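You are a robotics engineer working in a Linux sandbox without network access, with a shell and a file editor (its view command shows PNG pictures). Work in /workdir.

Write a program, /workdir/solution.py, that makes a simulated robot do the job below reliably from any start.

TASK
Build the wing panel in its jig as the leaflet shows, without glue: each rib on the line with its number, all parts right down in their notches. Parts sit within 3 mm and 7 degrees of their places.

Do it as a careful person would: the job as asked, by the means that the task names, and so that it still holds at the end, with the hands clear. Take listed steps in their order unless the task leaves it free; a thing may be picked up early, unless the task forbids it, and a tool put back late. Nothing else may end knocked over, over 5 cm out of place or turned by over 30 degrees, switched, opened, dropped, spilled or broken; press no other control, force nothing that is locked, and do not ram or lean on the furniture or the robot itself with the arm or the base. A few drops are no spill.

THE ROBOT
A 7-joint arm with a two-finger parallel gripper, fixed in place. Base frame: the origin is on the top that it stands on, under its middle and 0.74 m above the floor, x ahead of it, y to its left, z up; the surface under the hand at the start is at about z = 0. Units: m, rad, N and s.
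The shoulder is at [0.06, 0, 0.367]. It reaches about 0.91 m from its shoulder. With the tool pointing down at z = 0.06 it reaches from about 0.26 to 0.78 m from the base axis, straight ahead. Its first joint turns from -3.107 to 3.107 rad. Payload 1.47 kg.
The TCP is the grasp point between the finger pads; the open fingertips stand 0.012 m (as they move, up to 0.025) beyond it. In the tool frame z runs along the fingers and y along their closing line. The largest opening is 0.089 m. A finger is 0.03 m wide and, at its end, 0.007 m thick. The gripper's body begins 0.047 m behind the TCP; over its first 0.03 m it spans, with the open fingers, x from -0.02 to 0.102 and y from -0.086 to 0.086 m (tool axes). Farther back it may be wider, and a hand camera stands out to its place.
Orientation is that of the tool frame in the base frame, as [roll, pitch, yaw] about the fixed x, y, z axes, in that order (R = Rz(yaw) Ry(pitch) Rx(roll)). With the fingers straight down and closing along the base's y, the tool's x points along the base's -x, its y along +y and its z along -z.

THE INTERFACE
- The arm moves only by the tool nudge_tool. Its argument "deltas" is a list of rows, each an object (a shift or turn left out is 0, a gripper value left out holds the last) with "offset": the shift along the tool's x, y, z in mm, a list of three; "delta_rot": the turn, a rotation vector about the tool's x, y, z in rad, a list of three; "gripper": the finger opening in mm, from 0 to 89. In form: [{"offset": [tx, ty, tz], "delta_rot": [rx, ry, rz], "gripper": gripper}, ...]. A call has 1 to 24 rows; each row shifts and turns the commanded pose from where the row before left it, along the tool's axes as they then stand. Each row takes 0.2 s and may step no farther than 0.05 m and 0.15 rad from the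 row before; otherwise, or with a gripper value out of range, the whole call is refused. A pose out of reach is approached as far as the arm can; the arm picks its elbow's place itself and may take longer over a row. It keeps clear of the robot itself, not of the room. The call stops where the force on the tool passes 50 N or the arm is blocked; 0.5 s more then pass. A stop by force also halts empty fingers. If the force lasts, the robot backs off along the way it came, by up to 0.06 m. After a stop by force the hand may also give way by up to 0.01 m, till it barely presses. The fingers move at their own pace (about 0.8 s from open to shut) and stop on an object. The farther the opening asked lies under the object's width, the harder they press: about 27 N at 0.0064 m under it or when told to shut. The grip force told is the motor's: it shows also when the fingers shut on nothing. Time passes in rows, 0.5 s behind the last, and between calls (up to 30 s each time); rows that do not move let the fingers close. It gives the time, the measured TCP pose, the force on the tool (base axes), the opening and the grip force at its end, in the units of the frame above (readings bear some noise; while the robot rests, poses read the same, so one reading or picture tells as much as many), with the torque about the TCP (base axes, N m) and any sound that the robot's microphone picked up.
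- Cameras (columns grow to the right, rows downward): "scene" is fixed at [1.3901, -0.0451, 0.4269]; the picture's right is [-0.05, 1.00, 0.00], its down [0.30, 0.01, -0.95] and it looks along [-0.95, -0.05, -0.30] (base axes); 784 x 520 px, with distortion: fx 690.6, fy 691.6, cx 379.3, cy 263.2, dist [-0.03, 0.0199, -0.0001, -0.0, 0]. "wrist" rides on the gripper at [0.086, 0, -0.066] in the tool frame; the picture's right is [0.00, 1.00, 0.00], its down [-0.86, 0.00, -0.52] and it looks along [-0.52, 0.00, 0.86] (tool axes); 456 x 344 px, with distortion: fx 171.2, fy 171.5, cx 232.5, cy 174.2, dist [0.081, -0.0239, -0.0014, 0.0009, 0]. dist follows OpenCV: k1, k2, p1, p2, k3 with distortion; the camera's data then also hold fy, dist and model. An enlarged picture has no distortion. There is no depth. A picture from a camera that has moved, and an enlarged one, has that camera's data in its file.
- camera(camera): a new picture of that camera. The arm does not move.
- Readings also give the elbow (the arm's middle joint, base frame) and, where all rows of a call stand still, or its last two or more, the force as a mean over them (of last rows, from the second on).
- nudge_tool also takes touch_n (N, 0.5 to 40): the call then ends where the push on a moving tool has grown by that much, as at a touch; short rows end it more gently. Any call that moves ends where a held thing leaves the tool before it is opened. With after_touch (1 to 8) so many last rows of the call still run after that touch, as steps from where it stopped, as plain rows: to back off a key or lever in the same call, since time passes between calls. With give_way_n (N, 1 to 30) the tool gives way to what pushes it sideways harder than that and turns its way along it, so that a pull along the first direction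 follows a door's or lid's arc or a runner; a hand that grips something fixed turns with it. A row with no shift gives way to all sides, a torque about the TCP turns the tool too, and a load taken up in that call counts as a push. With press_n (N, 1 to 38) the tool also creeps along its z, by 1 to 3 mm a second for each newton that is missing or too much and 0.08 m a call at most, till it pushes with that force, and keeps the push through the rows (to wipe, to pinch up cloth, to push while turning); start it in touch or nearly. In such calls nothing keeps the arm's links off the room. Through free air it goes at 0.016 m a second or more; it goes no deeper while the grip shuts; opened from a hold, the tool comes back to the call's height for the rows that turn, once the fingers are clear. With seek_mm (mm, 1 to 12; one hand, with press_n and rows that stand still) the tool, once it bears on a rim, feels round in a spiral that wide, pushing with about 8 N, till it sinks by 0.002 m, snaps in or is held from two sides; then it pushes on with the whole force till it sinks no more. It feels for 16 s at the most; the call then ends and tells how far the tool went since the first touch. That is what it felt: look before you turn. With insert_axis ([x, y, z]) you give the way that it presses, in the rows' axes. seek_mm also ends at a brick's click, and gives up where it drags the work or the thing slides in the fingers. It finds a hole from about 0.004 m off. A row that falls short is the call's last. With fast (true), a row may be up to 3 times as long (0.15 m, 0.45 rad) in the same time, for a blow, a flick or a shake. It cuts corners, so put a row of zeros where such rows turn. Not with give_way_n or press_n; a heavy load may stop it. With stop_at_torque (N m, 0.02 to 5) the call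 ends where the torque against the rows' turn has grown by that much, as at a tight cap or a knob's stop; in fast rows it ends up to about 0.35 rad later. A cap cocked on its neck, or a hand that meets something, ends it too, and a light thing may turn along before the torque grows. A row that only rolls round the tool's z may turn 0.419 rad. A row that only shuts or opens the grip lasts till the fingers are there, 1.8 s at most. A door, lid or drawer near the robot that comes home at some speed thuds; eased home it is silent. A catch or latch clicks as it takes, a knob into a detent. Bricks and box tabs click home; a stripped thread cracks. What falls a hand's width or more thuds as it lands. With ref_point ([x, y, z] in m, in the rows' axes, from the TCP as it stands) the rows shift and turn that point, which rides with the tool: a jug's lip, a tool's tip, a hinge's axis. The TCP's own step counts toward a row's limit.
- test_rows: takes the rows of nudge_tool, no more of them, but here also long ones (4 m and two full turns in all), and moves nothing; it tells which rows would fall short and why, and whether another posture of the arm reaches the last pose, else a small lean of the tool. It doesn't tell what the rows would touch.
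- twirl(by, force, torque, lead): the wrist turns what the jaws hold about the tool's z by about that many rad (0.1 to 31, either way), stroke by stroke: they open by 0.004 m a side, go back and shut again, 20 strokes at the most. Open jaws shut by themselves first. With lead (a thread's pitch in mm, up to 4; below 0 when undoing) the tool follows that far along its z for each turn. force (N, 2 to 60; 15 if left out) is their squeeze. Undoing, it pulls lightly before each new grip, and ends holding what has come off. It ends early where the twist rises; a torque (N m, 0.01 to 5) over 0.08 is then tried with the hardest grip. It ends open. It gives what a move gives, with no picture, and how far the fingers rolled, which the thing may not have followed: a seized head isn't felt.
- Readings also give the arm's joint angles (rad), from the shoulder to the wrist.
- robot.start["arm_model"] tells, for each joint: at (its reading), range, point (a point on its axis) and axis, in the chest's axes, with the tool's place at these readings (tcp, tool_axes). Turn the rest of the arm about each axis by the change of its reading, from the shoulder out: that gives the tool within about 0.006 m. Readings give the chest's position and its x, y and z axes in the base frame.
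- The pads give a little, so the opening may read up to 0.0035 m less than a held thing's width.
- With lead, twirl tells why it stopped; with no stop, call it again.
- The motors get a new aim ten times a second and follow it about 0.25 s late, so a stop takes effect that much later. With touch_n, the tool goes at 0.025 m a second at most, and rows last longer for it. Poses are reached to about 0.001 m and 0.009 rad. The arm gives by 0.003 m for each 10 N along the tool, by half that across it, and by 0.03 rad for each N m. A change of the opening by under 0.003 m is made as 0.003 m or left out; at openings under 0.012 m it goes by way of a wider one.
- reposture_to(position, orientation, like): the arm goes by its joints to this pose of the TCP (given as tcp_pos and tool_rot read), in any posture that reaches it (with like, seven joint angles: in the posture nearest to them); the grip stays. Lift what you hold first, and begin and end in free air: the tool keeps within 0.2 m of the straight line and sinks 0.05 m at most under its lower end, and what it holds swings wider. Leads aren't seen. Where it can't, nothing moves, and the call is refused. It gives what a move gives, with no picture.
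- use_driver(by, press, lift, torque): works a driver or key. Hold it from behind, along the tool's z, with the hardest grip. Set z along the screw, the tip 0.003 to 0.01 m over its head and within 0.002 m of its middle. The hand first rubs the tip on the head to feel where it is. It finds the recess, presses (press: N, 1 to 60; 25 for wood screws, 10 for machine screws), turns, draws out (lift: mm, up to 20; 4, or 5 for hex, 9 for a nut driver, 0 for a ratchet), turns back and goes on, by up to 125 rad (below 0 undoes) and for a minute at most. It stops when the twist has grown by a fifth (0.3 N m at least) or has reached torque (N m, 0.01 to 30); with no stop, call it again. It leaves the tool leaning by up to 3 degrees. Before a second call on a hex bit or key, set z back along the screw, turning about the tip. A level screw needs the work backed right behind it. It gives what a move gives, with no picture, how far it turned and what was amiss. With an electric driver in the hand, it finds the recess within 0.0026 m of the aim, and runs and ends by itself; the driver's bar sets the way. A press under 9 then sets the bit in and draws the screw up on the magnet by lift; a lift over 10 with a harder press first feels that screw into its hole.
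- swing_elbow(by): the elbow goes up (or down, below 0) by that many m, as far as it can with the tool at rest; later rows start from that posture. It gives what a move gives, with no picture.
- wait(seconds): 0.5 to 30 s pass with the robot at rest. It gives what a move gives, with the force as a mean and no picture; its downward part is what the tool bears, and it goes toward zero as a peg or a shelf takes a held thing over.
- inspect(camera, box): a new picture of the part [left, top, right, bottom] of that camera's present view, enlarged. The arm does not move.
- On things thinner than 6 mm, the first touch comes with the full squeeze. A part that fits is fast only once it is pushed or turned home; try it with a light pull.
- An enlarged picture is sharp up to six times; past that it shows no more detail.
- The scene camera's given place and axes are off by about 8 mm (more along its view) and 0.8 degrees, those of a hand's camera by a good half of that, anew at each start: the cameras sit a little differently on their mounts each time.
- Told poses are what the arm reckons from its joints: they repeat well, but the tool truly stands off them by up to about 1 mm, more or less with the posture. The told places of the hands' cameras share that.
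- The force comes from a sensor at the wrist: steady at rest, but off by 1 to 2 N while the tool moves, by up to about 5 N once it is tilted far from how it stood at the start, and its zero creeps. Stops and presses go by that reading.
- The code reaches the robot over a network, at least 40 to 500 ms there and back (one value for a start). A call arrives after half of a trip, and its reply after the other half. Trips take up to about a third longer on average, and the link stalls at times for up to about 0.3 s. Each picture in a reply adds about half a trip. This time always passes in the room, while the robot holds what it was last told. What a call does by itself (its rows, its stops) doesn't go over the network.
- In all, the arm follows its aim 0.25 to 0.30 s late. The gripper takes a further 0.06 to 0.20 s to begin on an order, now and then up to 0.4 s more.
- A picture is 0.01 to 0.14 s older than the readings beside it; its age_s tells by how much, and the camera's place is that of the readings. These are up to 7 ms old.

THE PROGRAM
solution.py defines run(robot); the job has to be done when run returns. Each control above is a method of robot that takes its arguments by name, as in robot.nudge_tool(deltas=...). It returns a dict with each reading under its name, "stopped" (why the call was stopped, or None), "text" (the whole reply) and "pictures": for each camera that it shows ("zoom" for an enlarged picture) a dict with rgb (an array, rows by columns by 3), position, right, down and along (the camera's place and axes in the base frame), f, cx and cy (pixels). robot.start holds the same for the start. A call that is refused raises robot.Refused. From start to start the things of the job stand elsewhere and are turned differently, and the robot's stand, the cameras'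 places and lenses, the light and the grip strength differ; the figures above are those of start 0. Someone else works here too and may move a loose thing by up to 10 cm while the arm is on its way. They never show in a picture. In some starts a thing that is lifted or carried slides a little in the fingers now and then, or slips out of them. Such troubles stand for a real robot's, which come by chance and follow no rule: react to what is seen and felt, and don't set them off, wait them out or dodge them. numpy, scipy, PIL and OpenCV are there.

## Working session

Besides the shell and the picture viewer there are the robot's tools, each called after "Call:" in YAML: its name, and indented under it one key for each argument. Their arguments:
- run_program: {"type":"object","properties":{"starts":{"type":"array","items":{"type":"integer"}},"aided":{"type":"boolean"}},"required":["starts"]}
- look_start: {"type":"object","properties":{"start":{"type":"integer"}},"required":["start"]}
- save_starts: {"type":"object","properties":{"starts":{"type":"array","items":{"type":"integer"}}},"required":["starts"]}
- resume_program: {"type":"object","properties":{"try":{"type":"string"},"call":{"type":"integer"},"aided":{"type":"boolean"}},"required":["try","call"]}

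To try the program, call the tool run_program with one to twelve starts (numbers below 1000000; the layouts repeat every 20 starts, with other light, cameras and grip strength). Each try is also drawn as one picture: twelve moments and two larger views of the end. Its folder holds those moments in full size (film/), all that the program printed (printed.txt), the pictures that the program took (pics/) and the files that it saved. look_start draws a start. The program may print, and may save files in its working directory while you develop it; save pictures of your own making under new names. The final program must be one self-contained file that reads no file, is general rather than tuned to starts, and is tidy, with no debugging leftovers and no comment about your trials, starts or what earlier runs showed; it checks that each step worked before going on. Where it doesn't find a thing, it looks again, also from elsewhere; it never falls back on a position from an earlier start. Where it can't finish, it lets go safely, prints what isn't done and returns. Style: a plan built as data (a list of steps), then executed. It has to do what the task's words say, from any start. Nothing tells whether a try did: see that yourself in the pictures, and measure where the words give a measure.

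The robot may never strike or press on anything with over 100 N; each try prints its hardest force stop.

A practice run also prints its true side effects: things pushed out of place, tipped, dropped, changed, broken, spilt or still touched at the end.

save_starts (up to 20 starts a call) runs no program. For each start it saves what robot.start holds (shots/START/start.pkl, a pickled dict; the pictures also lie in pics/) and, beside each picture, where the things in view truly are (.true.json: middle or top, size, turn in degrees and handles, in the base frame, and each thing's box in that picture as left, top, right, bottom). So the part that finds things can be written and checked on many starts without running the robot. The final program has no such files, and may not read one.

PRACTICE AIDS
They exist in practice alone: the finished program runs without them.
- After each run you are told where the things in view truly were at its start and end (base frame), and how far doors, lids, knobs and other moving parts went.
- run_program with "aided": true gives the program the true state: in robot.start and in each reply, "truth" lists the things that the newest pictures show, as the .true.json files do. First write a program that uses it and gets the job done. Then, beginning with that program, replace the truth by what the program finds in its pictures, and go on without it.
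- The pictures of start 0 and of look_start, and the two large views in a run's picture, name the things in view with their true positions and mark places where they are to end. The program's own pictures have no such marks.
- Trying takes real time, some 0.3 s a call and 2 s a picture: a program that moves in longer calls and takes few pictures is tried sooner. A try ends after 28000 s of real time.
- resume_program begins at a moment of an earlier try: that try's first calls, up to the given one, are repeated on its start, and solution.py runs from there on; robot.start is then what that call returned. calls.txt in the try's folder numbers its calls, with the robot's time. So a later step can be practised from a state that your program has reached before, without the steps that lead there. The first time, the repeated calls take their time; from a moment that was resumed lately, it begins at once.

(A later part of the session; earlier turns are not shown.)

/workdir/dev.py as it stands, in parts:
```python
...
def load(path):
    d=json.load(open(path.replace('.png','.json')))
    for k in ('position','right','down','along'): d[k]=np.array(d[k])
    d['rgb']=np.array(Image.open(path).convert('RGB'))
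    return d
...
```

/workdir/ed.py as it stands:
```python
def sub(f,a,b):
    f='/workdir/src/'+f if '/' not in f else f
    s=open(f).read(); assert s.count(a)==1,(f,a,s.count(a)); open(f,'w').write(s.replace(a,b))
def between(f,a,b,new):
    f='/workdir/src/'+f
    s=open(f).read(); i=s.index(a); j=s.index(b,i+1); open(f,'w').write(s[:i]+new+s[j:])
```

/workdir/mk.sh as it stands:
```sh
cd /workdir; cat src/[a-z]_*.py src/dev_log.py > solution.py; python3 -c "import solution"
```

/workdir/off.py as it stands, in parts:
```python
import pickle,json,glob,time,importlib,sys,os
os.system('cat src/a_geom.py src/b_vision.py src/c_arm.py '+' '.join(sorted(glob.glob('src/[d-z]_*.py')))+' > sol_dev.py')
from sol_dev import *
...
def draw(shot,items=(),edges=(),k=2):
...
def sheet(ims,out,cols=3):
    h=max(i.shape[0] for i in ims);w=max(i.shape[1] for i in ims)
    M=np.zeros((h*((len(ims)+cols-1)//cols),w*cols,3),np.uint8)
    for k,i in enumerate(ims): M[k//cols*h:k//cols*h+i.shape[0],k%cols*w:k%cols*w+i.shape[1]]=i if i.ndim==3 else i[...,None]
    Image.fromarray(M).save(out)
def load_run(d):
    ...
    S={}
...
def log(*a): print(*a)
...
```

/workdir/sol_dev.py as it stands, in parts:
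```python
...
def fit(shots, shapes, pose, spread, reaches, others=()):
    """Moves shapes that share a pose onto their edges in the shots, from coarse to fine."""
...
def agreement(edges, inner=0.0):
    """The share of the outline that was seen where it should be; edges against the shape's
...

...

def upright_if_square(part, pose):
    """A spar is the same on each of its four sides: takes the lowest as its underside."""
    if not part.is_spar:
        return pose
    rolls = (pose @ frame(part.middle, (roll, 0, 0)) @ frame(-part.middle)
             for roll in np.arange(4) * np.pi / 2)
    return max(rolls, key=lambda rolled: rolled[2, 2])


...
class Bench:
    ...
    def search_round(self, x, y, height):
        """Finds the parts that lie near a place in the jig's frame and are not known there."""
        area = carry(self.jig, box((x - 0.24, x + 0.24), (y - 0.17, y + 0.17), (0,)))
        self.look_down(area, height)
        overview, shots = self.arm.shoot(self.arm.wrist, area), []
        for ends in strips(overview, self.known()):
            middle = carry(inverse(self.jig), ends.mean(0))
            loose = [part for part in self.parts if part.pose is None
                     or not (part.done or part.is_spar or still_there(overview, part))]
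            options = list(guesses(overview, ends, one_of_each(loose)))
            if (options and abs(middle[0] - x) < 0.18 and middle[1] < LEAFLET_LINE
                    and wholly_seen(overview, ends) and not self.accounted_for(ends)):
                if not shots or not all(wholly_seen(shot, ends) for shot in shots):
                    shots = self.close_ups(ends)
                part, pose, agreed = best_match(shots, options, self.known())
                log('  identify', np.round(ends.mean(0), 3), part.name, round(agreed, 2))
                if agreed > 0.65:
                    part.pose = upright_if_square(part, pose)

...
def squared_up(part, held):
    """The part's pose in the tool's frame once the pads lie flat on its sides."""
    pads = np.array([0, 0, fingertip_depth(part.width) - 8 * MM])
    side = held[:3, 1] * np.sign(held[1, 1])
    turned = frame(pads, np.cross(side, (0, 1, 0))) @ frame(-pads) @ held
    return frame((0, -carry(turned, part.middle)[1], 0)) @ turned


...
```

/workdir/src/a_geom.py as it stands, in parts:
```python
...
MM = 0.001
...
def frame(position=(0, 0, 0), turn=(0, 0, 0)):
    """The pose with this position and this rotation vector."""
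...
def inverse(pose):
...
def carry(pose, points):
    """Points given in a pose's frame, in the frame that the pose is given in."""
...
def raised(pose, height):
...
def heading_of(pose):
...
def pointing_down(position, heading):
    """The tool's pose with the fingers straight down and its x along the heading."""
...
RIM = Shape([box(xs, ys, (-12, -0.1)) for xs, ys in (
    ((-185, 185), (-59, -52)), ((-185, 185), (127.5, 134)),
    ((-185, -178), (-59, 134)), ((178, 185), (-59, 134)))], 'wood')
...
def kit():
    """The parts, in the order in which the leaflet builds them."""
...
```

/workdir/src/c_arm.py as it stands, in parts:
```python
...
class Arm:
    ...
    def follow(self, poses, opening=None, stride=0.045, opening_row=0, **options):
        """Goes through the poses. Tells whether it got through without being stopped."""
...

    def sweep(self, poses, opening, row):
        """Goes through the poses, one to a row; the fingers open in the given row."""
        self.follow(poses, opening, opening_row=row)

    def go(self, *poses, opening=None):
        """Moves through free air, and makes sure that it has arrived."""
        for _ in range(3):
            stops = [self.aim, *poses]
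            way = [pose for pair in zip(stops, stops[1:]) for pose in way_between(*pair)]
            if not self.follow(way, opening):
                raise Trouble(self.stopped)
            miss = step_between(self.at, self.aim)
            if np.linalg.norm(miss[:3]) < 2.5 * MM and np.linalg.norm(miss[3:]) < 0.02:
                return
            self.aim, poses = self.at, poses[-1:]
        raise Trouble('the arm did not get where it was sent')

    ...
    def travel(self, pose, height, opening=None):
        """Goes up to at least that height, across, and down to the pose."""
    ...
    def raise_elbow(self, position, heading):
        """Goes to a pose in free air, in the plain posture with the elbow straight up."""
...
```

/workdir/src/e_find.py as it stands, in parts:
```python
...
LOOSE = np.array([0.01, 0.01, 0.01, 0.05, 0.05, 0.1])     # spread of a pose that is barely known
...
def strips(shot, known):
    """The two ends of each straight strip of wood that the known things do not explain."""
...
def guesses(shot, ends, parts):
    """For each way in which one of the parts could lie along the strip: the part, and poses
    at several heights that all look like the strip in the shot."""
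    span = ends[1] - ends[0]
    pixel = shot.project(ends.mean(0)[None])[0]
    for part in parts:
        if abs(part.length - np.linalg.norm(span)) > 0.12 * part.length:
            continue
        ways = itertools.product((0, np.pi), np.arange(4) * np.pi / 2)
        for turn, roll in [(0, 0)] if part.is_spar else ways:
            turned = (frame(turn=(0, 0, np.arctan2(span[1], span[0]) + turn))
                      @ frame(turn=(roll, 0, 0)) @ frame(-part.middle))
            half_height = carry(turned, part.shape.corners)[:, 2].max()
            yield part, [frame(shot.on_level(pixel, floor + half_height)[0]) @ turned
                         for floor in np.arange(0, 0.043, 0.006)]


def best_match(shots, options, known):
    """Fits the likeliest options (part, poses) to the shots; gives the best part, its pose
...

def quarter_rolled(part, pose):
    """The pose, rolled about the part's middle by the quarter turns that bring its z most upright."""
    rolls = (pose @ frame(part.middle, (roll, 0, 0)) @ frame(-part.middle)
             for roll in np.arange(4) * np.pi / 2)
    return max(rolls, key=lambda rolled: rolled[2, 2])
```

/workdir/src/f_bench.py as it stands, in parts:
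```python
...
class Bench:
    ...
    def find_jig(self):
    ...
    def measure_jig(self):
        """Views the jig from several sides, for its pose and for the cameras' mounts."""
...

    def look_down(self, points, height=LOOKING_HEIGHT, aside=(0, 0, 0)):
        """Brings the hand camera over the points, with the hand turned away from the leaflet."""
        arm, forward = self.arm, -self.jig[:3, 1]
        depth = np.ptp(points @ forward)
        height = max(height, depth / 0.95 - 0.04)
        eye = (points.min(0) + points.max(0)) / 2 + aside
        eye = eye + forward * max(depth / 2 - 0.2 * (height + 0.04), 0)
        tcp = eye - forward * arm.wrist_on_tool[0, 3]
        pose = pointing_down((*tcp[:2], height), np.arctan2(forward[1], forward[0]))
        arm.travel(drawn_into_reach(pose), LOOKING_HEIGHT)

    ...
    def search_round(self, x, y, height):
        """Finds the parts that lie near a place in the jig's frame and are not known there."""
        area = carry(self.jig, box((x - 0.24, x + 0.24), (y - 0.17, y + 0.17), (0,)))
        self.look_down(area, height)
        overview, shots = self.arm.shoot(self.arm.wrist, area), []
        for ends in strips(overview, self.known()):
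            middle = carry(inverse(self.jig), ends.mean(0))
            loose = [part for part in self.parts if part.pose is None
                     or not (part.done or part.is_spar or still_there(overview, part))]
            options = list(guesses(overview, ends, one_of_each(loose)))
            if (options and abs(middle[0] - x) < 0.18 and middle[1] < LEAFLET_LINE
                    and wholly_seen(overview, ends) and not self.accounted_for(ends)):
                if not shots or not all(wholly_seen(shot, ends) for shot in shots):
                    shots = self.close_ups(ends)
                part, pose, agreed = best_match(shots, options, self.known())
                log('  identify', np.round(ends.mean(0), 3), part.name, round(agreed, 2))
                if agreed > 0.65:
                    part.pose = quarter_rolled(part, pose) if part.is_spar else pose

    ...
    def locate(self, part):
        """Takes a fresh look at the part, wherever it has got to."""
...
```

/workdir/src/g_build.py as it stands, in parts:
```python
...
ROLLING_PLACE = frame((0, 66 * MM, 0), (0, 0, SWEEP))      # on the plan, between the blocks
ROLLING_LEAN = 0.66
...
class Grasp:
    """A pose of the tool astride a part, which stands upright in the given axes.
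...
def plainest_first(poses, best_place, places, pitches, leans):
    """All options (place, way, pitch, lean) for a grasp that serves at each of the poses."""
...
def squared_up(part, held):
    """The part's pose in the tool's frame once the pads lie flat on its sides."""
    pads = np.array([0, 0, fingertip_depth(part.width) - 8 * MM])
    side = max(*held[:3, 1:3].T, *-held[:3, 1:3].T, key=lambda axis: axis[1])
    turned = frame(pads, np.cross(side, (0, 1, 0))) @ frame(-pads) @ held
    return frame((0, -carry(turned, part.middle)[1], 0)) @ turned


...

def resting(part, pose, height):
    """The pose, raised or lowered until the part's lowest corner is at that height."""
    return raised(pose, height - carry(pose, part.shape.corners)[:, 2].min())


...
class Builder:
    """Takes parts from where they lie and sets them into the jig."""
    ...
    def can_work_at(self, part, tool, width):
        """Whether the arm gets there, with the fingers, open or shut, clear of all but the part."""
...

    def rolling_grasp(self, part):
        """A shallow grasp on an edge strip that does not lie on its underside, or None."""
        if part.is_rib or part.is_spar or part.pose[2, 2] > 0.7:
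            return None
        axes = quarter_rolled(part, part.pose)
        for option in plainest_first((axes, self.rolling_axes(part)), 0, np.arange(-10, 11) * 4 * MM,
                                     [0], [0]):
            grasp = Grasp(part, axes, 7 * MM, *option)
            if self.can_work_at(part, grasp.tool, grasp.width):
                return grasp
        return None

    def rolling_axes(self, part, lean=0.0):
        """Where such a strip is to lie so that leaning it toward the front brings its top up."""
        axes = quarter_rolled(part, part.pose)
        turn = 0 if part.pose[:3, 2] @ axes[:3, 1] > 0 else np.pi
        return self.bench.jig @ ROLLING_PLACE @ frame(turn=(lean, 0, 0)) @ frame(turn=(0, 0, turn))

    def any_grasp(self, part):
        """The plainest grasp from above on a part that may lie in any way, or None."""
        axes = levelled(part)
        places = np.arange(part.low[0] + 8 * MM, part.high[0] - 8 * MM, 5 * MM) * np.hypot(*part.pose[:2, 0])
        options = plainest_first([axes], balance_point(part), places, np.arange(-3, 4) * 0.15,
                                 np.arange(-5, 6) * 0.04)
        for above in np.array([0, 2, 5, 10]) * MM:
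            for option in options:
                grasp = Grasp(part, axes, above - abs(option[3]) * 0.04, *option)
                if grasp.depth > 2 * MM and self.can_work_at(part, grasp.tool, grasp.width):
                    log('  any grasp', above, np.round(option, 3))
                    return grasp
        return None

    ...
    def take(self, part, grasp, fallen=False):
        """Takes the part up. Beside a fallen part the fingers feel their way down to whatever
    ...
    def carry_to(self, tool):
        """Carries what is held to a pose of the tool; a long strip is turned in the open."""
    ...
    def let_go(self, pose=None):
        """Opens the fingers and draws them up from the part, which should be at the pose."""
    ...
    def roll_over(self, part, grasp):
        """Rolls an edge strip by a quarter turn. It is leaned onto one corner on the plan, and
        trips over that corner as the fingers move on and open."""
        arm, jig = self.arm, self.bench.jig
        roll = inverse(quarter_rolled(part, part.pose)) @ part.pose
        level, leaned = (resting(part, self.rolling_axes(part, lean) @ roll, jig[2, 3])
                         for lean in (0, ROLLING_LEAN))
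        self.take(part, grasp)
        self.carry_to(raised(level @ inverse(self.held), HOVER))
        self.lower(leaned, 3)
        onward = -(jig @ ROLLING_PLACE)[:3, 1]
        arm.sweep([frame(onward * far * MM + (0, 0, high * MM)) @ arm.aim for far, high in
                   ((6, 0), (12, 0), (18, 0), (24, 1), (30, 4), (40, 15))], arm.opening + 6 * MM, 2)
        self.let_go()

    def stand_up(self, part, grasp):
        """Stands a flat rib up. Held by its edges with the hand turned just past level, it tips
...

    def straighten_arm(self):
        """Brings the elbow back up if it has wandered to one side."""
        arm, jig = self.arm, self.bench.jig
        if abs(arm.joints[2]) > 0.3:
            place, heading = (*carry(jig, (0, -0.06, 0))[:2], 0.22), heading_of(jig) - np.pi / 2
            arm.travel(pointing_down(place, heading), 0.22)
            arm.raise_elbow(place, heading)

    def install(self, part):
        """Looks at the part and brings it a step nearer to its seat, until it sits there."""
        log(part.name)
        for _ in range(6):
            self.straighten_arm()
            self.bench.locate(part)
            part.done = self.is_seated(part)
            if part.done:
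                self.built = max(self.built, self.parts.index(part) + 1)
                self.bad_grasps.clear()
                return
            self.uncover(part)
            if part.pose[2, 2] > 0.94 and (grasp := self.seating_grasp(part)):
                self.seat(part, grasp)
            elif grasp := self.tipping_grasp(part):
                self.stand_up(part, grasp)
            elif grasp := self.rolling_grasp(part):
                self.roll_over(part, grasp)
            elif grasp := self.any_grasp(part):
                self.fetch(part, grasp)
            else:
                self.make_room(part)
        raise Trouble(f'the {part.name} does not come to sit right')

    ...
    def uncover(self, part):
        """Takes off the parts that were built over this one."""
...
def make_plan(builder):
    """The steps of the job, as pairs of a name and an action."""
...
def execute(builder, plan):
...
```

View /workdir/runs/020_start0/film.png

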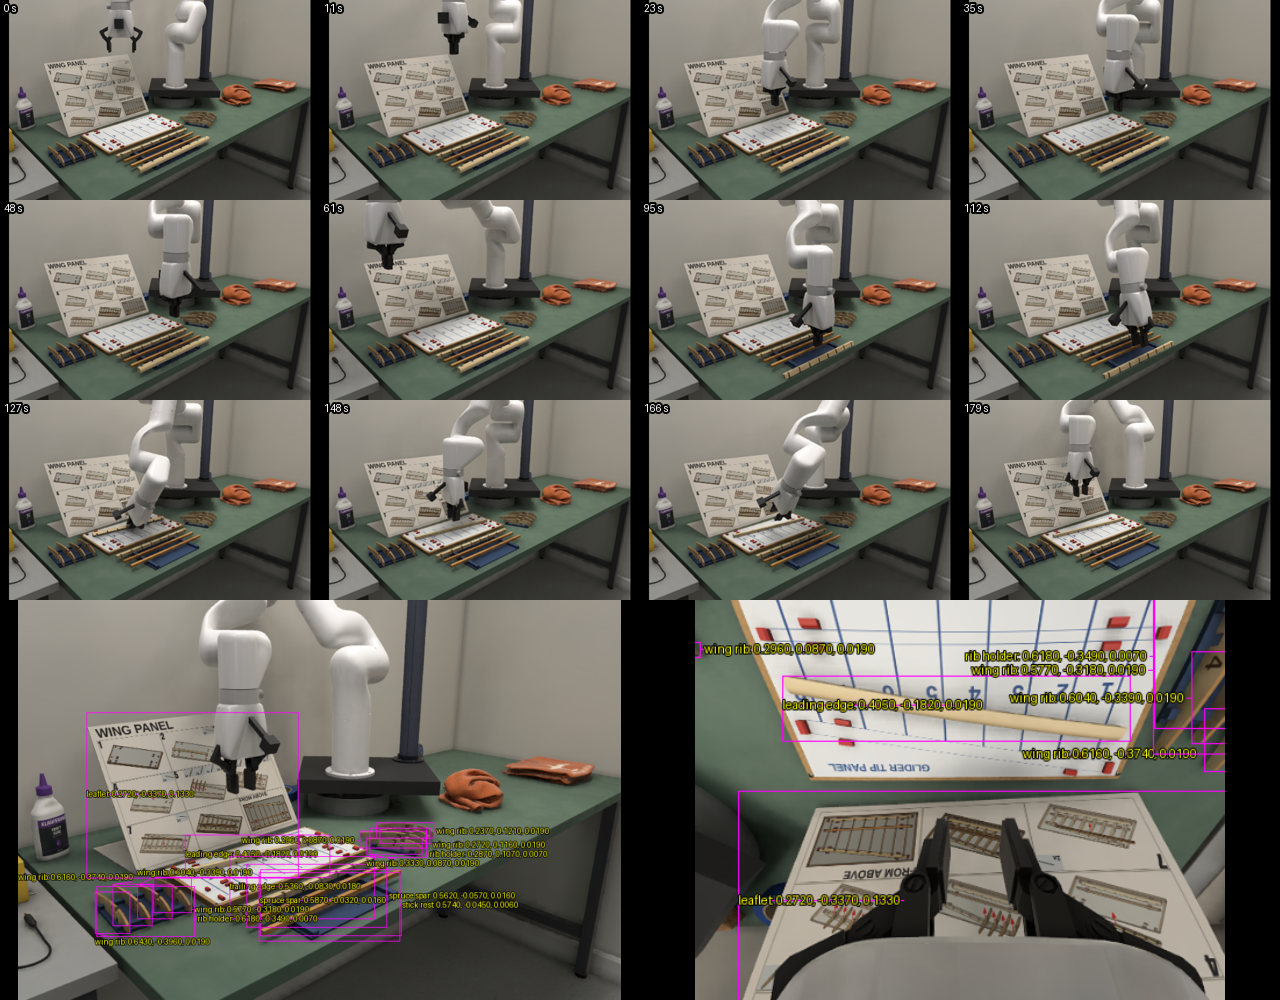

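```bash
cd /workdir && cat > t13.py <<'E'
from off import *
np.set_printoptions(suppress=True,linewidth=200)
L,S=load_run('runs/020_start0');jig=L['jig'];E=np.array(L['elb'])
for e in E:
    if 78<=e[0]<=114: print(int(e[0]),(carry(inverse(jig),e[1:4])/MM).round(),(carry(inverse(jig),e[4:7])/MM).round(),e[7:14].round(2))
L,S=load_run('runs/020_start7');jig=L['jig']
known=[(RIM,jig)];parts=kit()
ks=[k for k in S if 110<=k<=119];print(ks)
ov=S[ks[0]];shots=[S[k] for k in ks[1:]]
ends=min(strips(ov,known),key=lambda e:np.linalg.norm(e.mean(0)[:2]-(0.454,-0.208)))
p,pose,a=best_match(shots,list(guesses(ov,ends,parts[:1])),known)
sheet([draw(s,[(p.shape,pose)],k=1) for s in shots],'tmp/a.png',2)
E
python3 t13.py | cut -c1-200
```

```text
78 [ 1. 66. 72.] [244. 144. 621.] [-0.61  0.29  0.09  2.54 -0.1   0.31  0.48]
79 [-2. 47. 70.] [216.  52. 577.] [-0.1   0.55 -0.12  2.13 -0.52  0.99  1.1 ]
80 [-3. 45. 30.] [197.  36. 553.] [-0.1   0.66 -0.13  2.09 -0.52  0.92  1.13]
81 [-3. 45. 29.] [196.  36. 553.] [-0.1   0.67 -0.13  2.08 -0.52  0.92  1.14]
82 [-3. 45. 29.] [197.  37. 553.] [-0.1   0.67 -0.13  2.09 -0.52  0.92  1.14]
83 [-9.  6. 45.] [201.  27. 550.] [-0.07  0.68 -0.09  1.99 -0.47  1.02  1.13]
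84 [-9.  6. 44.] [201.  27. 550.] [-0.07  0.68 -0.09  1.99 -0.47  1.02  1.13]
85 [-8.  6. 84.] [218.  41. 573.] [-0.06  0.57 -0.09  2.02 -0.46  1.08  1.1 ]
86 [ -9.  -6. 305.] [358. 184. 651.] [ 0.06 -0.16 -0.4   2.23 -0.07  1.06 -1.08]
88 [-19.  10. 147.] [293. 118. 636.] [ 0.02  0.16 -0.41  2.41  0.12  0.59 -1.27]
91 [ -5. 108. 147.] [313. 154. 646.] [-0.1   0.04 -0.52  2.56  0.05  0.55 -1.44]
94 [-5. 34. 71.] [262.  64. 610.] [ 0.14  0.38 -0.51  2.46  0.42  0.4   0.19]
96 [-5. 36. 31.] [234.  49. 588.] [ 0.04  0.5  -0.38  2.42  0.54  0.31  0.09]
97 [-5. 36. 31.] [234.  49. 588.] [ 0.04  0.5  -0.38  2.42  0.55  0.31  0.1 ]
98 [-5. 35. 72.] [262.  66. 610.] [ 0.14  0.38 -0.51  2.46  0.42  0.4   0.2 ]
99 [-0. 66. 71.] [261.  83. 616.] [ 0.05  0.34 -0.48  2.52  0.47  0.36  0.07]
100 [-3. 45. 69.] [282. -40. 545.] [ 0.54  0.74 -0.76  2.14  0.02  0.89  0.71]
101 [-2. 48. 29.] [269. -55. 519.] [ 0.5   0.85 -0.71  2.12  0.08  0.82  0.71]
102 [-2. 48. 29.] [269. -56. 518.] [ 0.49  0.85 -0.7   2.11  0.08  0.82  0.71]
103 [-2. 48. 29.] [269. -55. 518.] [ 0.49  0.85 -0.71  2.12  0.08  0.82  0.71]
104 [-8.  8. 44.] [275. -57. 520.] [ 0.52  0.84 -0.7   2.02  0.08  0.92  0.74]
105 [-8.  8. 44.] [274. -57. 519.] [ 0.52  0.84 -0.7   2.02  0.08  0.92  0.74]
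106 [-7.  9. 84.] [287. -42. 544.] [ 0.56  0.74 -0.75  2.05  0.03  0.99  0.74]
107 [ -7.  -2. 306.] [270. 321. 590.] [ 1.12 -0.7  -1.24  2.2  -0.69  1.29 -0.59]
109 [-14.  32. 148.] [232. 319. 571.] [ 1.29 -0.72 -1.72  2.38 -0.97  0.9  -0.53]
112 [ -5. 115. 149.] [291. 344. 582.] [ 0.96 -0.67 -1.63  2.49 -0.96  0.86 -0.74]
113 [ -5. 115. 149.] [291. 344. 582.] [ 0.96 -0.67 -1.63  2.49 -0.96  0.86 -0.74]
114 [ -5. 115. 149.] [291. 344. 582.] [ 0.96 -0.67 -1.63  2.49 -0.96  0.86 -0.74]
[113, 115, 116, 118, 119]
       | leading edge 24013 [0.6  0.44] [-0. -1. -0.] 128 | leading edge 23407 [0.68 0.46] [-0.    1.    0.01] 128 | leading edge 21772 [0.57 0.53] [ 0.   -1.    0.01] -52
```

View /workdir/tmp/a.png

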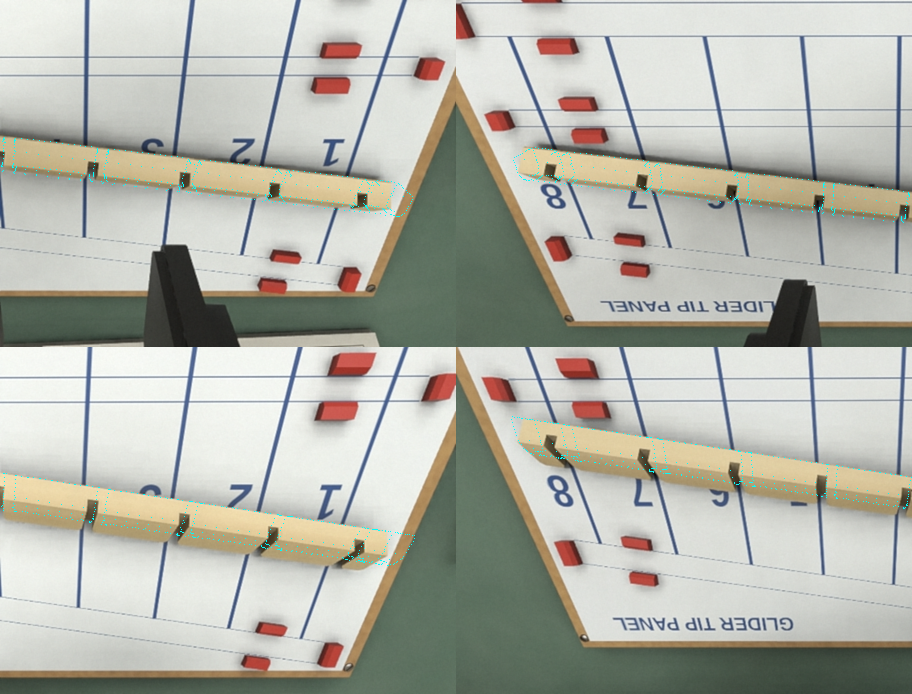

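```bash
cd /workdir && python3 - <<'E'
from ed import *
sub('e_find.py','''        ways = itertools.product((0, np.pi), np.arange(4) * np.pi / 2)
        for turn, roll in [(0, 0)] if part.is_spar else ways:
''','''        rolls = np.radians([0, 90, 180, 270] + [165, 195] * (not part.is_rib))
        for turn, roll in [(0, 0)] if part.is_spar else itertools.product((0, np.pi), rolls):
''')
between('g_build.py','    def straighten_arm','    def install','')
sub('g_build.py','            self.straighten_arm()\n','')
sub('f_bench.py','''    def look_down(self''','''    def straighten_arm(self):
        """Brings the elbow back up if it has wandered to one side."""
        arm = self.arm
        if abs(arm.joints[2]) > 0.3:
            place = (*carry(self.jig, (0, -0.06, 0))[:2], 0.22)
            heading = heading_of(self.jig) - np.pi / 2
            arm.travel(pointing_down(place, heading), 0.22)
            arm.raise_elbow(place, heading)

    def look_down(self''')
sub('f_bench.py','''        arm, forward = self.arm, -self.jig[:3, 1]
''','''        self.straighten_arm()
        arm, forward = self.arm, -self.jig[:3, 1]
''')
E
python3 t13.py | tail -1; cat > t14.py <<'E'
from off import *
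for d in sorted(glob.glob('runs/%s*'%sys.argv[1])):
    L=pickle.load(open(d+'/log.pkl','rb'));E=np.array(L['elb']);n=open(d+'/calls.txt').read().count('reposture')
    print(d[5:],'j3',E[5:,9].min().round(2),E[5:,9].max().round(2),'rep',n,'elbow v max',carry(inverse(L['jig']),E[5:,4:7])[:,1].max().round(2),'tcp v max',carry(inverse(L['jig']),E[5:,1:4])[:,1].max().round(3))
E
python3 t14.py 018
```

```text
       | leading edge 25505 [0.58 0.47] [ 0.    0.27 -0.96] -52 | leading edge 24934 [0.59 0.47] [ 0.   -0.33 -0.95] 128 | leading edge 24344 [0.6  0.49] [-0.   -0.29 -0.96] -52
018_start16 j3 -0.3 0.84 rep 5 elbow v max 0.2 tcp v max 0.167
018_start17 j3 -0.18 0.96 rep 6 elbow v max 0.25 tcp v max 0.167
018_start18 j3 -0.21 0.77 rep 6 elbow v max 0.26 tcp v max 0.168
018_start19 j3 -0.35 0.71 rep 6 elbow v max 0.26 tcp v max 0.166
018_start20 j3 -0.62 0.77 rep 5 elbow v max 0.3 tcp v max 0.17
018_start21 j3 -0.45 0.73 rep 8 elbow v max 0.26 tcp v max 0.168
018_start22 j3 -0.13 1.05 rep 6 elbow v max 0.2 tcp v max 0.167
018_start23 j3 -0.3 0.71 rep 5 elbow v max 0.26 tcp v max 0.166
018_start24 j3 -0.31 0.6 rep 4 elbow v max 0.26 tcp v max 0.165
018_start25 j3 -0.28 0.86 rep 4 elbow v max 0.26 tcp v max 0.167
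018_start26 j3 -0.65 0.99 rep 8 elbow v max 0.21 tcp v max 0.166
018_start27 j3 -0.27 0.76 rep 7 elbow v max 0.26 tcp v max 0.167
```

View /workdir/tmp/a.png

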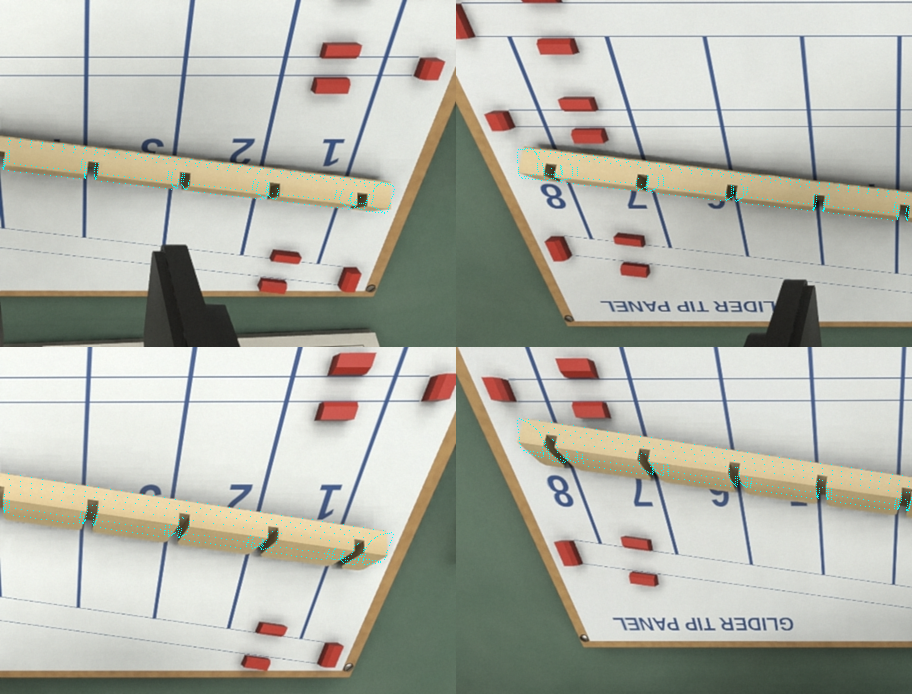

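```bash
cd /workdir && cat >> t13.py <<'E'
res=[]
for r in np.radians(np.arange(-45,46,7.5)):
  for dz in (-4,0,4):
    g=raised(pose@frame(p.middle,(r,0,0))@frame(-p.middle),dz*MM)
    q,e=fit(shots,[p.shape],g,LOOSE,(4,2.5,1.5,1,1),known)
    res.append((round(agreement(e,1),2),round(agreement(e),2),q,np.degrees(r).round(),dz,e))
res.sort(key=lambda r:-r[0])
for r in res[:8]: print(r[:2],r[3:5],r[2][2,:3].round(2),(carry(inverse(jig)@r[2],p.middle)/MM).round(1),carry(r[2],p.shape.corners)[:,2].min().round(4))
r=res[0]
sheet([draw(s,[],[(e,r[2]) for e in r[5]],k=2)[100:520] for s in shots[::2]],'tmp/a.png',1)
E
python3 t13.py | tail -8
```

```text
(np.float64(0.95), np.float64(0.91)) (np.float64(-38.0), -4) [ 0.    0.66 -0.75] [-3.2 41.3  6.7] 0.0121
(np.float64(0.95), np.float64(0.91)) (np.float64(-38.0), 0) [ 0.    0.66 -0.75] [-3.2 41.3  6.7] 0.0121
(np.float64(0.95), np.float64(0.91)) (np.float64(-38.0), 4) [ 0.    0.66 -0.75] [-3.2 41.3  6.7] 0.0121
(np.float64(0.95), np.float64(0.91)) (np.float64(-30.0), -4) [ 0.    0.64 -0.77] [-3.2 41.2  6.7] 0.0122
(np.float64(0.95), np.float64(0.91)) (np.float64(-30.0), 0) [ 0.    0.64 -0.77] [-3.2 41.2  6.7] 0.0122
(np.float64(0.95), np.float64(0.91)) (np.float64(-30.0), 4) [ 0.    0.64 -0.77] [-3.2 41.2  6.7] 0.0122
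(np.float64(0.95), np.float64(0.92)) (np.float64(-22.0), -4) [ 0.    0.63 -0.78] [-3.2 41.2  6.8] 0.0123
(np.float64(0.95), np.float64(0.92)) (np.float64(-22.0), 0) [ 0.    0.63 -0.78] [-3.2 41.2  6.8] 0.0123
```

View /workdir/tmp/a.png

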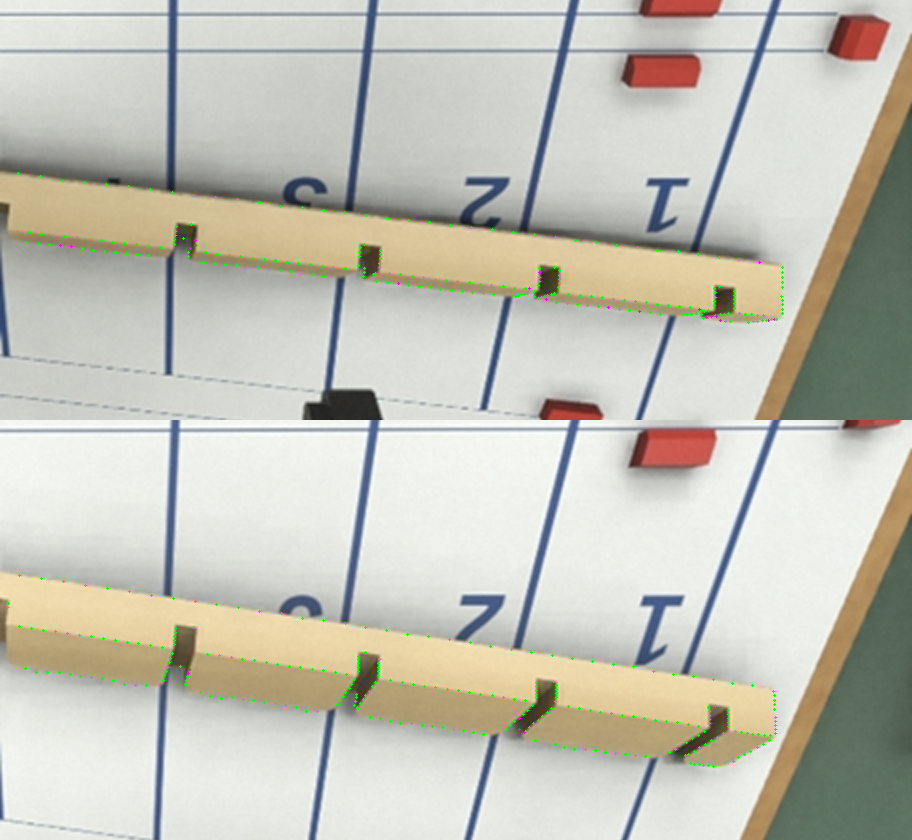

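```bash
cd /workdir && python3 - <<'E'
from ed import *
sub('e_find.py','[165, 195] * (not part.is_rib)','[115, 140, 165, 195] * (not part.is_rib)')
between('e_find.py','def quarter_rolled','\n    return max(rolls','''def upright_if_square(part, pose):
    """A spar is the same on each of its four sides: takes the lowest as its underside."""
    if not part.is_spar:
        return pose
    rolls = (pose @ frame(part.middle, (roll, 0, 0)) @ frame(-part.middle)
             for roll in np.arange(4) * np.pi / 2)''')
sub('f_bench.py','part.pose = quarter_rolled(part, pose) if part.is_spar else pose','part.pose = upright_if_square(part, pose)')
sub('g_build.py','''    side = max(*held[:3, 1:3].T, *-held[:3, 1:3].T, key=lambda axis: axis[1])
''','''    side = held[:3, 1] * np.sign(held[1, 1])
''')
sub('g_build.py','''def resting(''','''def roll_of(part):
    """By how much a part is rolled about its length."""
    return np.arctan2(part.pose[2, 1], part.pose[2, 2])


def resting(''')
between('g_build.py','    def rolling_grasp','    def any_grasp','''    def rolling_grasp(self, part):
        """A shallow grasp on an edge strip that does not lie on its underside, or None."""
        if part.is_rib or part.is_spar or abs(roll_of(part)) < 0.7:
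            return None
        axes = part.pose @ frame(turn=(-roll_of(part), 0, 0))
        places = np.arange(-10, 11) * 4 * MM
        for option in plainest_first((axes, self.rolling_pose(part, 0)), 0, places, [0], [0]):
            grasp = Grasp(part, axes, 5.5 * MM, *option)
            if self.can_work_at(part, grasp.tool, grasp.width):
                return grasp
        return None

    def rolling_pose(self, part, lean):
        """A pose on the plan for such a strip, in which a lean to the front brings its top up."""
        jig, roll = self.bench.jig, roll_of(part)
        pose = (jig @ ROLLING_PLACE @ frame(turn=(lean, 0, 0)) @ frame(turn=(0, 0, np.pi * (roll > 0)))
                @ frame(turn=(roll, 0, 0)) @ frame(-part.middle))
        return resting(part, pose, jig[2, 3])

''')
between('g_build.py','''        arm, jig = self.arm, self.bench.jig
        roll = ''','''        self.carry_to(raised(level''','''        arm, onward = self.arm, -(self.bench.jig @ ROLLING_PLACE)[:3, 1]
        level, leaned = (self.rolling_pose(part, lean) for lean in (0, ROLLING_LEAN))
        self.take(part, grasp, fallen=True)
''')
between('g_build.py','''        onward = -(jig @''','''        self.let_go()

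    def stand_up''','''        way = [frame((far * onward + (0, 0, high)) * MM) @ arm.aim
               for far, high in ((6, 0), (12, 0), (18, 0), (24, 1), (30, 4), (40, 15))]
        arm.follow(way, arm.opening + 6 * MM, opening_row=2)
''')
between('c_arm.py','    def sweep','    def go(self','')
E
cat > tmp/pre.py <<'E'
import __main__
_roll_of=roll_of
def _roll(b,p,k):
    global roll_of
    b.bench.locate(p);r=_roll_of(p);log('POSE',p.name,round(np.degrees(r)),np.round(carry(inverse(b.bench.jig)@p.pose,p.middle)/MM))
    f=r
    while (f>0)!=k or abs(f)<0.7: f+=2*np.pi*(1 if k else -1)
    roll_of=lambda part:f
    try: b.roll_over(p,b.rolling_grasp(p))
    finally: roll_of=_roll_of
def _run(robot):
    b=Builder(robot);b.bench.find_jig();b.bench.measure_jig()
    plan=make_plan(b)
    def rolls(p,k,n):
        for i in range(n): _roll(b,p,k)
    K=bool(b.bench.jig[0,3]>0.46);N=2
    execute(b,[('r',lambda:rolls(b.parts[0],K,N))]+plan[2:4]+[('r',lambda:rolls(b.parts[2],K,N))]+plan[4:5])
TRIES=2
E
python3 - <<'E'
from ed import *
sub('g_build.py',"            self.uncover(part)\n","            log('  roll', round(np.degrees(roll_of(part))), np.round(carry(inverse(self.bench.jig) @ part.pose, part.middle) / MM))\n            self.uncover(part)\n")
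E
sh mk.sh; cat tmp/pre.py >> solution.py
```

```text
(no output)
```

Call:
run_program:
  starts: [0,7,2]

```text
start 0: the program ran to its end; ended at 501 s after 329 calls; force stops 0; side effects: none; picture: runs/021_start0/film.png
truly, at the start (base frame, m): leading edge middle [0.612, -0.005, 0.019], turned 135.0 degrees; trailing edge middle [0.536, -0.081, 0.018], turned 135.0 degrees; spruce spar middle [0.587, -0.031, 0.016], turned 135.0 degrees; spruce spar middle [0.561, -0.056, 0.016], turned 135.0 degrees; wing rib middle [0.616, -0.374, 0.019], turned 132.0 degrees; wing rib middle [0.296, 0.087, 0.019], turned 157.0 degrees; wing rib middle [0.643, -0.396, 0.019], turned 132.0 degrees; wing rib middle [0.577, -0.318, 0.019], turned 132.0 degrees; wing rib middle [0.237, 0.121, 0.019], turned 157.0 degrees; wing rib middle [0.604, -0.339, 0.019], turned 132.0 degrees; wing rib middle [0.333, 0.087, 0.019], turned 157.0 degrees; wing rib middle [0.272, 0.116, 0.019], turned 157.0 degrees; leaflet middle [0.272, -0.337, 0.133], turned 138.0 degrees
truly, at the end (base frame, m): leading edge middle [0.475, -0.111, 0.019], turned 135.0 degrees; trailing edge middle [0.379, -0.208, 0.018], turned 127.0 degrees; spruce spar middle [0.587, -0.031, 0.016], turned 135.0 degrees; spruce spar middle [0.446, -0.141, 0.016], turned 135.0 degrees; wing rib middle [0.616, -0.374, 0.019], turned 132.0 degrees; wing rib middle [0.296, 0.087, 0.019], turned 157.0 degrees; wing rib middle [0.643, -0.396, 0.019], turned 132.0 degrees; wing rib middle [0.577, -0.318, 0.019], turned 132.0 degrees; wing rib middle [0.237, 0.121, 0.019], turned 157.0 degrees; wing rib middle [0.604, -0.339, 0.019], turned 132.0 degrees; wing rib middle [0.333, 0.087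, 0.019], turned 157.0 degrees; wing rib middle [0.272, 0.116, 0.019], turned 157.0 degrees; leaflet middle [0.272, -0.337, 0.133], turned 138.0 degrees; rib holder middle [0.618, -0.349, 0.007], turned 132.0 degrees; stick rest middle [0.574, -0.043, 0.006], turned 135.0 degrees; glue bottle middle [0.403, -0.615, 0.088], turned 155.0 degrees
The wing panel is built.

start 7: the program ran to its end; ended at 942 s after 538 calls; force stops 0; side effects: none; picture: runs/021_start7/film.png
truly, at the start (base frame, m): leading edge middle [0.645, -0.037, 0.019], turned 136.0 degrees; trailing edge middle [0.569, -0.114, 0.018], turned 136.0 degrees; spruce spar middle [0.62, -0.063, 0.016], turned 136.0 degrees; spruce spar middle [0.594, -0.089, 0.016], turned 136.0 degrees; wing rib middle [0.682, -0.389, 0.019], turned 135.0 degrees; wing rib middle [0.257, 0.036, 0.019], turned 106.0 degrees; wing rib middle [0.71, -0.409, 0.019], turned 135.0 degrees; wing rib middle [0.64, -0.334, 0.019], turned 135.0 degrees; wing rib middle [0.247, 0.104, 0.019], turned 106.0 degrees; wing rib middle [0.668, -0.354, 0.019], turned 135.0 degrees; wing rib middle [0.281, 0.008, 0.019], turned 106.0 degrees; wing rib middle [0.265, 0.074, 0.019], turned 106.0 degrees; rib holder middle [0.267, 0.057, 0.007], turned 106.0 degrees; stick rest middle [0.607, -0.076, 0.006], turned 136.0 degrees
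truly, at the end (base frame, m): leading edge middle [0.511, -0.147, 0.019], turned 135.0 degrees; trailing edge middle [0.414, -0.244, 0.018], turned 127.0 degrees; spruce spar middle [0.62, -0.063, 0.016], turned 136.0 degrees; spruce spar middle [0.48, -0.176, 0.016], turned 135.0 degrees; wing rib middle [0.682, -0.389, 0.019], turned 135.0 degrees; wing rib middle [0.257, 0.036, 0.019], turned 106.0 degrees; wing rib middle [0.71, -0.409, 0.019], turned 135.0 degrees; wing rib middle [0.64, -0.334, 0.019], turned 135.0 degrees; wing rib middle [0.247, 0.104, 0.019], turned 106.0 degrees; wing rib middle [0.668, -0.354, 0.019], turned 135.0 degrees; wing rib middle [0.281, 0.008, 0.019], turned 106.0 degrees; wing rib middle [0.265, 0.074, 0.019], turned 106.0 degrees; leaflet middle [0.282, -0.371, 0.133], turned 139.0 degrees; rib holder middle [0.683, -0.364, 0.007], turned 135.0 degrees; stick rest middle [0.607, -0.076, 0.006], turned 136.0 degrees; glue bottle middle [0.439, -0.65, 0.088], turned 155.0 degrees
Trying to seat the leading edge: the leading edge does not come to sit right.
The wing panel is built.

start 2: the program ran to its end; ended at 530 s after 317 calls; force stops 0; side effects: none; picture: runs/021_start2/film.png
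truly, at the start (base frame, m): leading edge middle [0.536, -0.01, 0.019], turned 136.0 degrees; trailing edge middle [0.46, -0.087, 0.018], turned 136.0 degrees; spruce spar middle [0.511, -0.036, 0.016], turned 136.0 degrees; spruce spar middle [0.486, -0.061, 0.016], turned 136.0 degrees; wing rib middle [0.628, -0.37, 0.019], turned 137.0 degrees; wing rib middle [0.222, 0.007, 0.019], turned 128.0 degrees; wing rib middle [0.657, -0.389, 0.019], turned 137.0 degrees; wing rib middle [0.584, -0.318, 0.019], turned 137.0 degrees; wing rib middle [0.187, 0.066, 0.019], turned 128.0 degrees; wing rib middle [0.613, -0.337, 0.019], turned 137.0 degrees; wing rib middle [0.255, -0.01, 0.019], turned 128.0 degrees; wing rib middle [0.215, 0.045, 0.019], turned 128.0 degrees; leaflet middle [0.19, -0.407, 0.133], turned 137.0 degrees; masking tape middle [-0.078, -0.233, 0.013], turned -45.0 degrees
truly, at the end (base frame, m): leading edge middle [0.369, -0.219, 0.019], turned 127.0 degrees; trailing edge middle [0.46, -0.087, 0.018], turned 136.0 degrees; spruce spar middle [0.511, -0.036, 0.016], turned 136.0 degrees; spruce spar middle [0.486, -0.061, 0.016], turned 136.0 degrees; wing rib middle [0.628, -0.37, 0.019], turned 137.0 degrees; wing rib middle [0.222, 0.007, 0.019], turned 128.0 degrees; wing rib middle [0.657, -0.389, 0.019], turned 137.0 degrees; wing rib middle [0.584, -0.318, 0.019], turned 137.0 degrees; wing rib middle [0.187, 0.066, 0.019], turned 128.0 degrees; wing rib middle [0.613, -0.337, 0.019], turned 137.0 degrees; wing rib middle [0.255, -0.01, 0.019], turned 128.0 degrees; wing rib middle [0.215, 0.045, 0.019], turned 128.0 degrees; stick rest middle [0.498, -0.048, 0.006], turned 136.0 degrees; leaflet middle [0.19, -0.407, 0.133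], turned 137.0 degrees; rib holder middle [0.627, -0.346, 0.007], turned 137.0 degrees; rib holder middle [0.224, 0.03, 0.007], turned 128.0 degrees
Trying to seat the leading edge: stopped in row 6: the held thing left the tool; the commanded pose is now the measured one.
Trying to seat the leading edge: the leading edge does not come to sit right.
Not done: seat the leading edge; seat the lower spar; r; seat the trailing edge.
```

```bash
cd /workdir && for s in 0 7 2; do grep -E "POSE|roll|TROUB|shut|misfit|~|Error" runs/021_start$s/log.txt | cut -c1-120; echo; done; python3 t14.py 021
```

```text
[60] POSE leading edge 0 [ -24. -214.    7.]
[69]   shut 0.0132 [ 0.1 -0.1  1.4 -3.6  0.4 -4.2] [0.1 0.1 0.1]
[90] POSE leading edge 113 [-3. 42.  7.]
[100]   shut 0.014 [ 0.1 -0.4  2.8 -1.6 -2.   1.4] [ 0.4 -0.1  0.5]
[104]     ~ nudge_tool stopped in row 15: the force on the tool changed by as much as was asked; the commanded pose now 
[119]   misfit 130.8
[119]   roll 140 [-2. 50.  6.]
[128]   shut 0.014 [-0.3  0.8 -0.5 -3.6 -1.  -2.8] [0.3 1.4 3.1]
[150]   misfit 345.2
[150]   roll 89 [-2. 50.  7.]
[159]   shut 0.014 [-0.4  0.4  0.4 -1.6 -1.7 -0. ] [0.2 0.3 0.4]
[179]   misfit 345.8
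[179]   roll -1 [-2. 50.  7.]
[183]   shut 0.0127 [-0.  -0.1  1.1  4.   0.3 -3. ] [0.3 0.1 0.4]
[207]   misfit 0.7
[213]   misfit 144.6
[213]   roll 1 [ -23. -142.    4.]
[217]   shut 0.008 [-0.4 -0.1  0.1 -0.4  0.5 -1.1] [ 0.3 -0.1  0.6]
[235]   misfit 0.6
[243] POSE trailing edge 1 [ -22. -106.    6.]
[252]   shut 0.0127 [-0.6 -0.2  0.9 -5.6  6.1 -0.1] [0.1 0.2 0.2]
[271] POSE trailing edge 1 [-1. 59.  6.]
[280]   shut 0.0127 [ 0.3  0.1  0.8 -3.6  2.   5.5] [0.1 0.2 0.1]
[303]   misfit 33.2
[303]   roll 1 [ 1. 62.  6.]
[307]   shut 0.0127 [ 0.2  0.1  0.1 -2.4 -3.2 -1.8] [ 0.1 -0.1  0.6]
[328]   misfit 0.7

[81] POSE leading edge 0 [ -17. -214.    7.]
[90]   shut 0.0129 [-0.7  0.2  0.5 -1.6  2.4  4.6] [-0.2 -0.1 -0.2]
[97]     ~ nudge_tool stopped in row 14: the force on the tool changed by as much as was asked; the commanded pose now l
[112] POSE leading edge 0 [ 0. 66.  7.]
[121]   shut 0.0133 [-0.1  0.2  1.2 -0.6  0.1  3.2] [-0.2 -0.3 -0.1]
[140]   misfit 345.0
[140]   roll -92 [-2. 47.  6.]
[149]   shut 0.014 [-0.3 -0.4  0.7 -1.6 -2.6  5.5] [-0.1  0.   0.9]
[171]   misfit 135.2
[171]   roll -89 [ 0. 60.  7.]
[180]   shut 0.014 [ 0.1 -0.5  1.  -0.6  0.  -2.2] [-0.1  0.   0.3]
[199]   misfit 131.9
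[199]   roll -88 [-0. 60.  7.]
[208]   shut 0.0136 [-0.3  0.9  0.7  1.6  0.4  5. ] [ 0.1 -0.1  0.2]
[228]   misfit 134.8
[228]   roll -88 [-1. 61.  7.]
[237]   shut 0.014 [-0.6  0.4  1.   1.6 -0.4 -0.4] [0.1 0.1 1.1]
[256]   misfit 135.7
[256]   roll -88 [ 0. 62.  7.]
[265]   shut 0.014 [ 0.   0.4  1.   3.6  4.3 -1.3] [0.  0.1 1.1]
[284]   misfit 138.0
[284]   roll -89 [ 0. 64.  7.]
[294]   shut 0.014 [ 0.4 -0.1  2.8  0.6 -0.6 -4. ] [0.  0.4 0.3]
[303] TROUBLE the leading edge does not come to sit right
[314]   misfit 134.4
[314]   roll -89 [-1. 61.  7.]
[323]   shut 0.014 [-0.1  0.7  1.3 -1.6  5.1  0.1] [-0.4  0.4  0.6]
[342]   misfit 133.0
[342]   roll -88 [-1. 60.  7.]
[351]   shut 0.014 [-0.7  0.3  1.1  5.6  2.   4.8] [-0.1  0.5  0.2]
[370]   misfit 114.1
[370]   roll 0 [-1. 49.  7.]
[374]   shut 0.0133 [ 0.8 -0.6  0.5  0.8  5.4 -0.7] [-0.2  0.4  0.3]
[391]   misfit 1.0
[397]   misfit 145.2
[397]   roll 0 [ -18. -142.    4.]
[401]   shut 0.008 [ 0.5 -0.2  0.1 -1.5  3.   2.7] [-0.3  0.2  0.7]
[407]     ~ nudge_tool stopped in row 15: the force on the tool changed by as much as was asked; the commanded pose now 
[420]   misfit 0.7
[426] POSE trailing edge 1 [ -19. -106.    6.]
[435]   shut 0.0129 [ 0.3 -0.2  1.3  3.6 -3.6 -5.7] [-0.1  0.2  0.3]
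[457] POSE trailing edge 0 [-2. 50.  6.]
[466]   shut 0.0129 [-1.   0.7  0.9  3.6  1.5  5. ] [-0.3  0.2  0.2]
[485]   misfit 336.6
[485]   roll -89 [-1. 51.  7.]
[494]   shut 0.0109 [ 0.3 -0.1  1.  -5.6 -4.8 -4. ] [0.  0.3 0.4]
[516]   misfit 49.5
[516]   roll 1 [-1. 47.  6.]
[520]   shut 0.0129 [ 0.9  0.4  0.1 -1.8  2.8  1. ] [-0.3  0.4  0.3]
[537]   misfit 0.7

[65] POSE leading edge 0 [  28. -207.    7.]
[74]   shut 0.0132 [-0.1 -0.3  1.   1.6  1.9  2.1] [ 0.  -0.2  0.5]
[96] POSE leading edge 140 [-3. 41.  6.]
[105]   shut 0.014 [-0.2 -0.7 -0.1  1.6 -0.1 -0.1] [0.6 1.6 3.7]
[109]     ~ nudge_tool stopped in row 15: the force on the tool changed by as much as was asked; the commanded pose now 
[128]   misfit 117.2
[128]   roll -89 [-4. 44.  7.]
[137]   shut 0.014 [-1.   0.7  0.9  0.6 -4.7  4.5] [-0.2 -0.1  0.2]
[138]     ~ nudge_tool stopped in row 6: the held thing left the tool; the commanded pose is now the measured one []
[138] TROUBLE stopped in row 6: the held thing left the tool; the commanded pose is now the measured one
[149]   misfit 115.0
[149]   roll -89 [-4. 44.  7.]
[158]   shut 0.014 [-0.4 -0.2  1.2  1.6 -4.8 -0.7] [-0.1  0.   0.3]
[181]   misfit 133.2
[181]   roll -89 [30. 57.  7.]
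[190]   shut 0.014 [-0.1  0.6  1.2  1.6  0.8 -1.5] [-0.2 -0.4  0.2]
[209]   misfit 134.1
[209]   roll -89 [-0. 61.  7.]
[219]   shut 0.014 [ 0.  -0.3  2.4  0.4 -0.1  3.3] [ 0.  -0.2  0.3]
[223]     ~ nudge_tool stopped in row 15: the force on the tool changed by as much as was asked; the commanded pose now 
[240]   misfit 135.1
[240]   roll -89 [ 0. 61.  7.]
[249]   shut 0.014 [ 0.2  0.7  1.9  1.6 -7.2 -1.9] [ 0.1 -0.3 -0.1]
[253]     ~ nudge_tool stopped in row 14: the force on the tool changed by as much as was asked; the commanded pose now 
[268]   misfit 134.0
[268]   roll -89 [-0. 61.  7.]
[277]   shut 0.014 [-0.1 -0.1  1.2 -5.6 -0.7  2.7] [ 0.  -0.4 -0.1]
[296]   misfit 133.8
[296]   roll -89 [-0. 61.  7.]
[305]   shut 0.014 [-0.2  0.2  1.   0.4  4.5 -1.6] [-0.1 -0.5  0.5]
[315] TROUBLE the leading edge does not come to sit right

021_start0 j3 -1.71 0.5 rep 15 elbow v max 0.25 tcp v max 0.167
021_start2 j3 -3.08 0.39 rep 16 elbow v max 0.26 tcp v max 0.133
021_start7 j3 -0.74 0.54 rep 17 elbow v max 0.26 tcp v max 0.167
```

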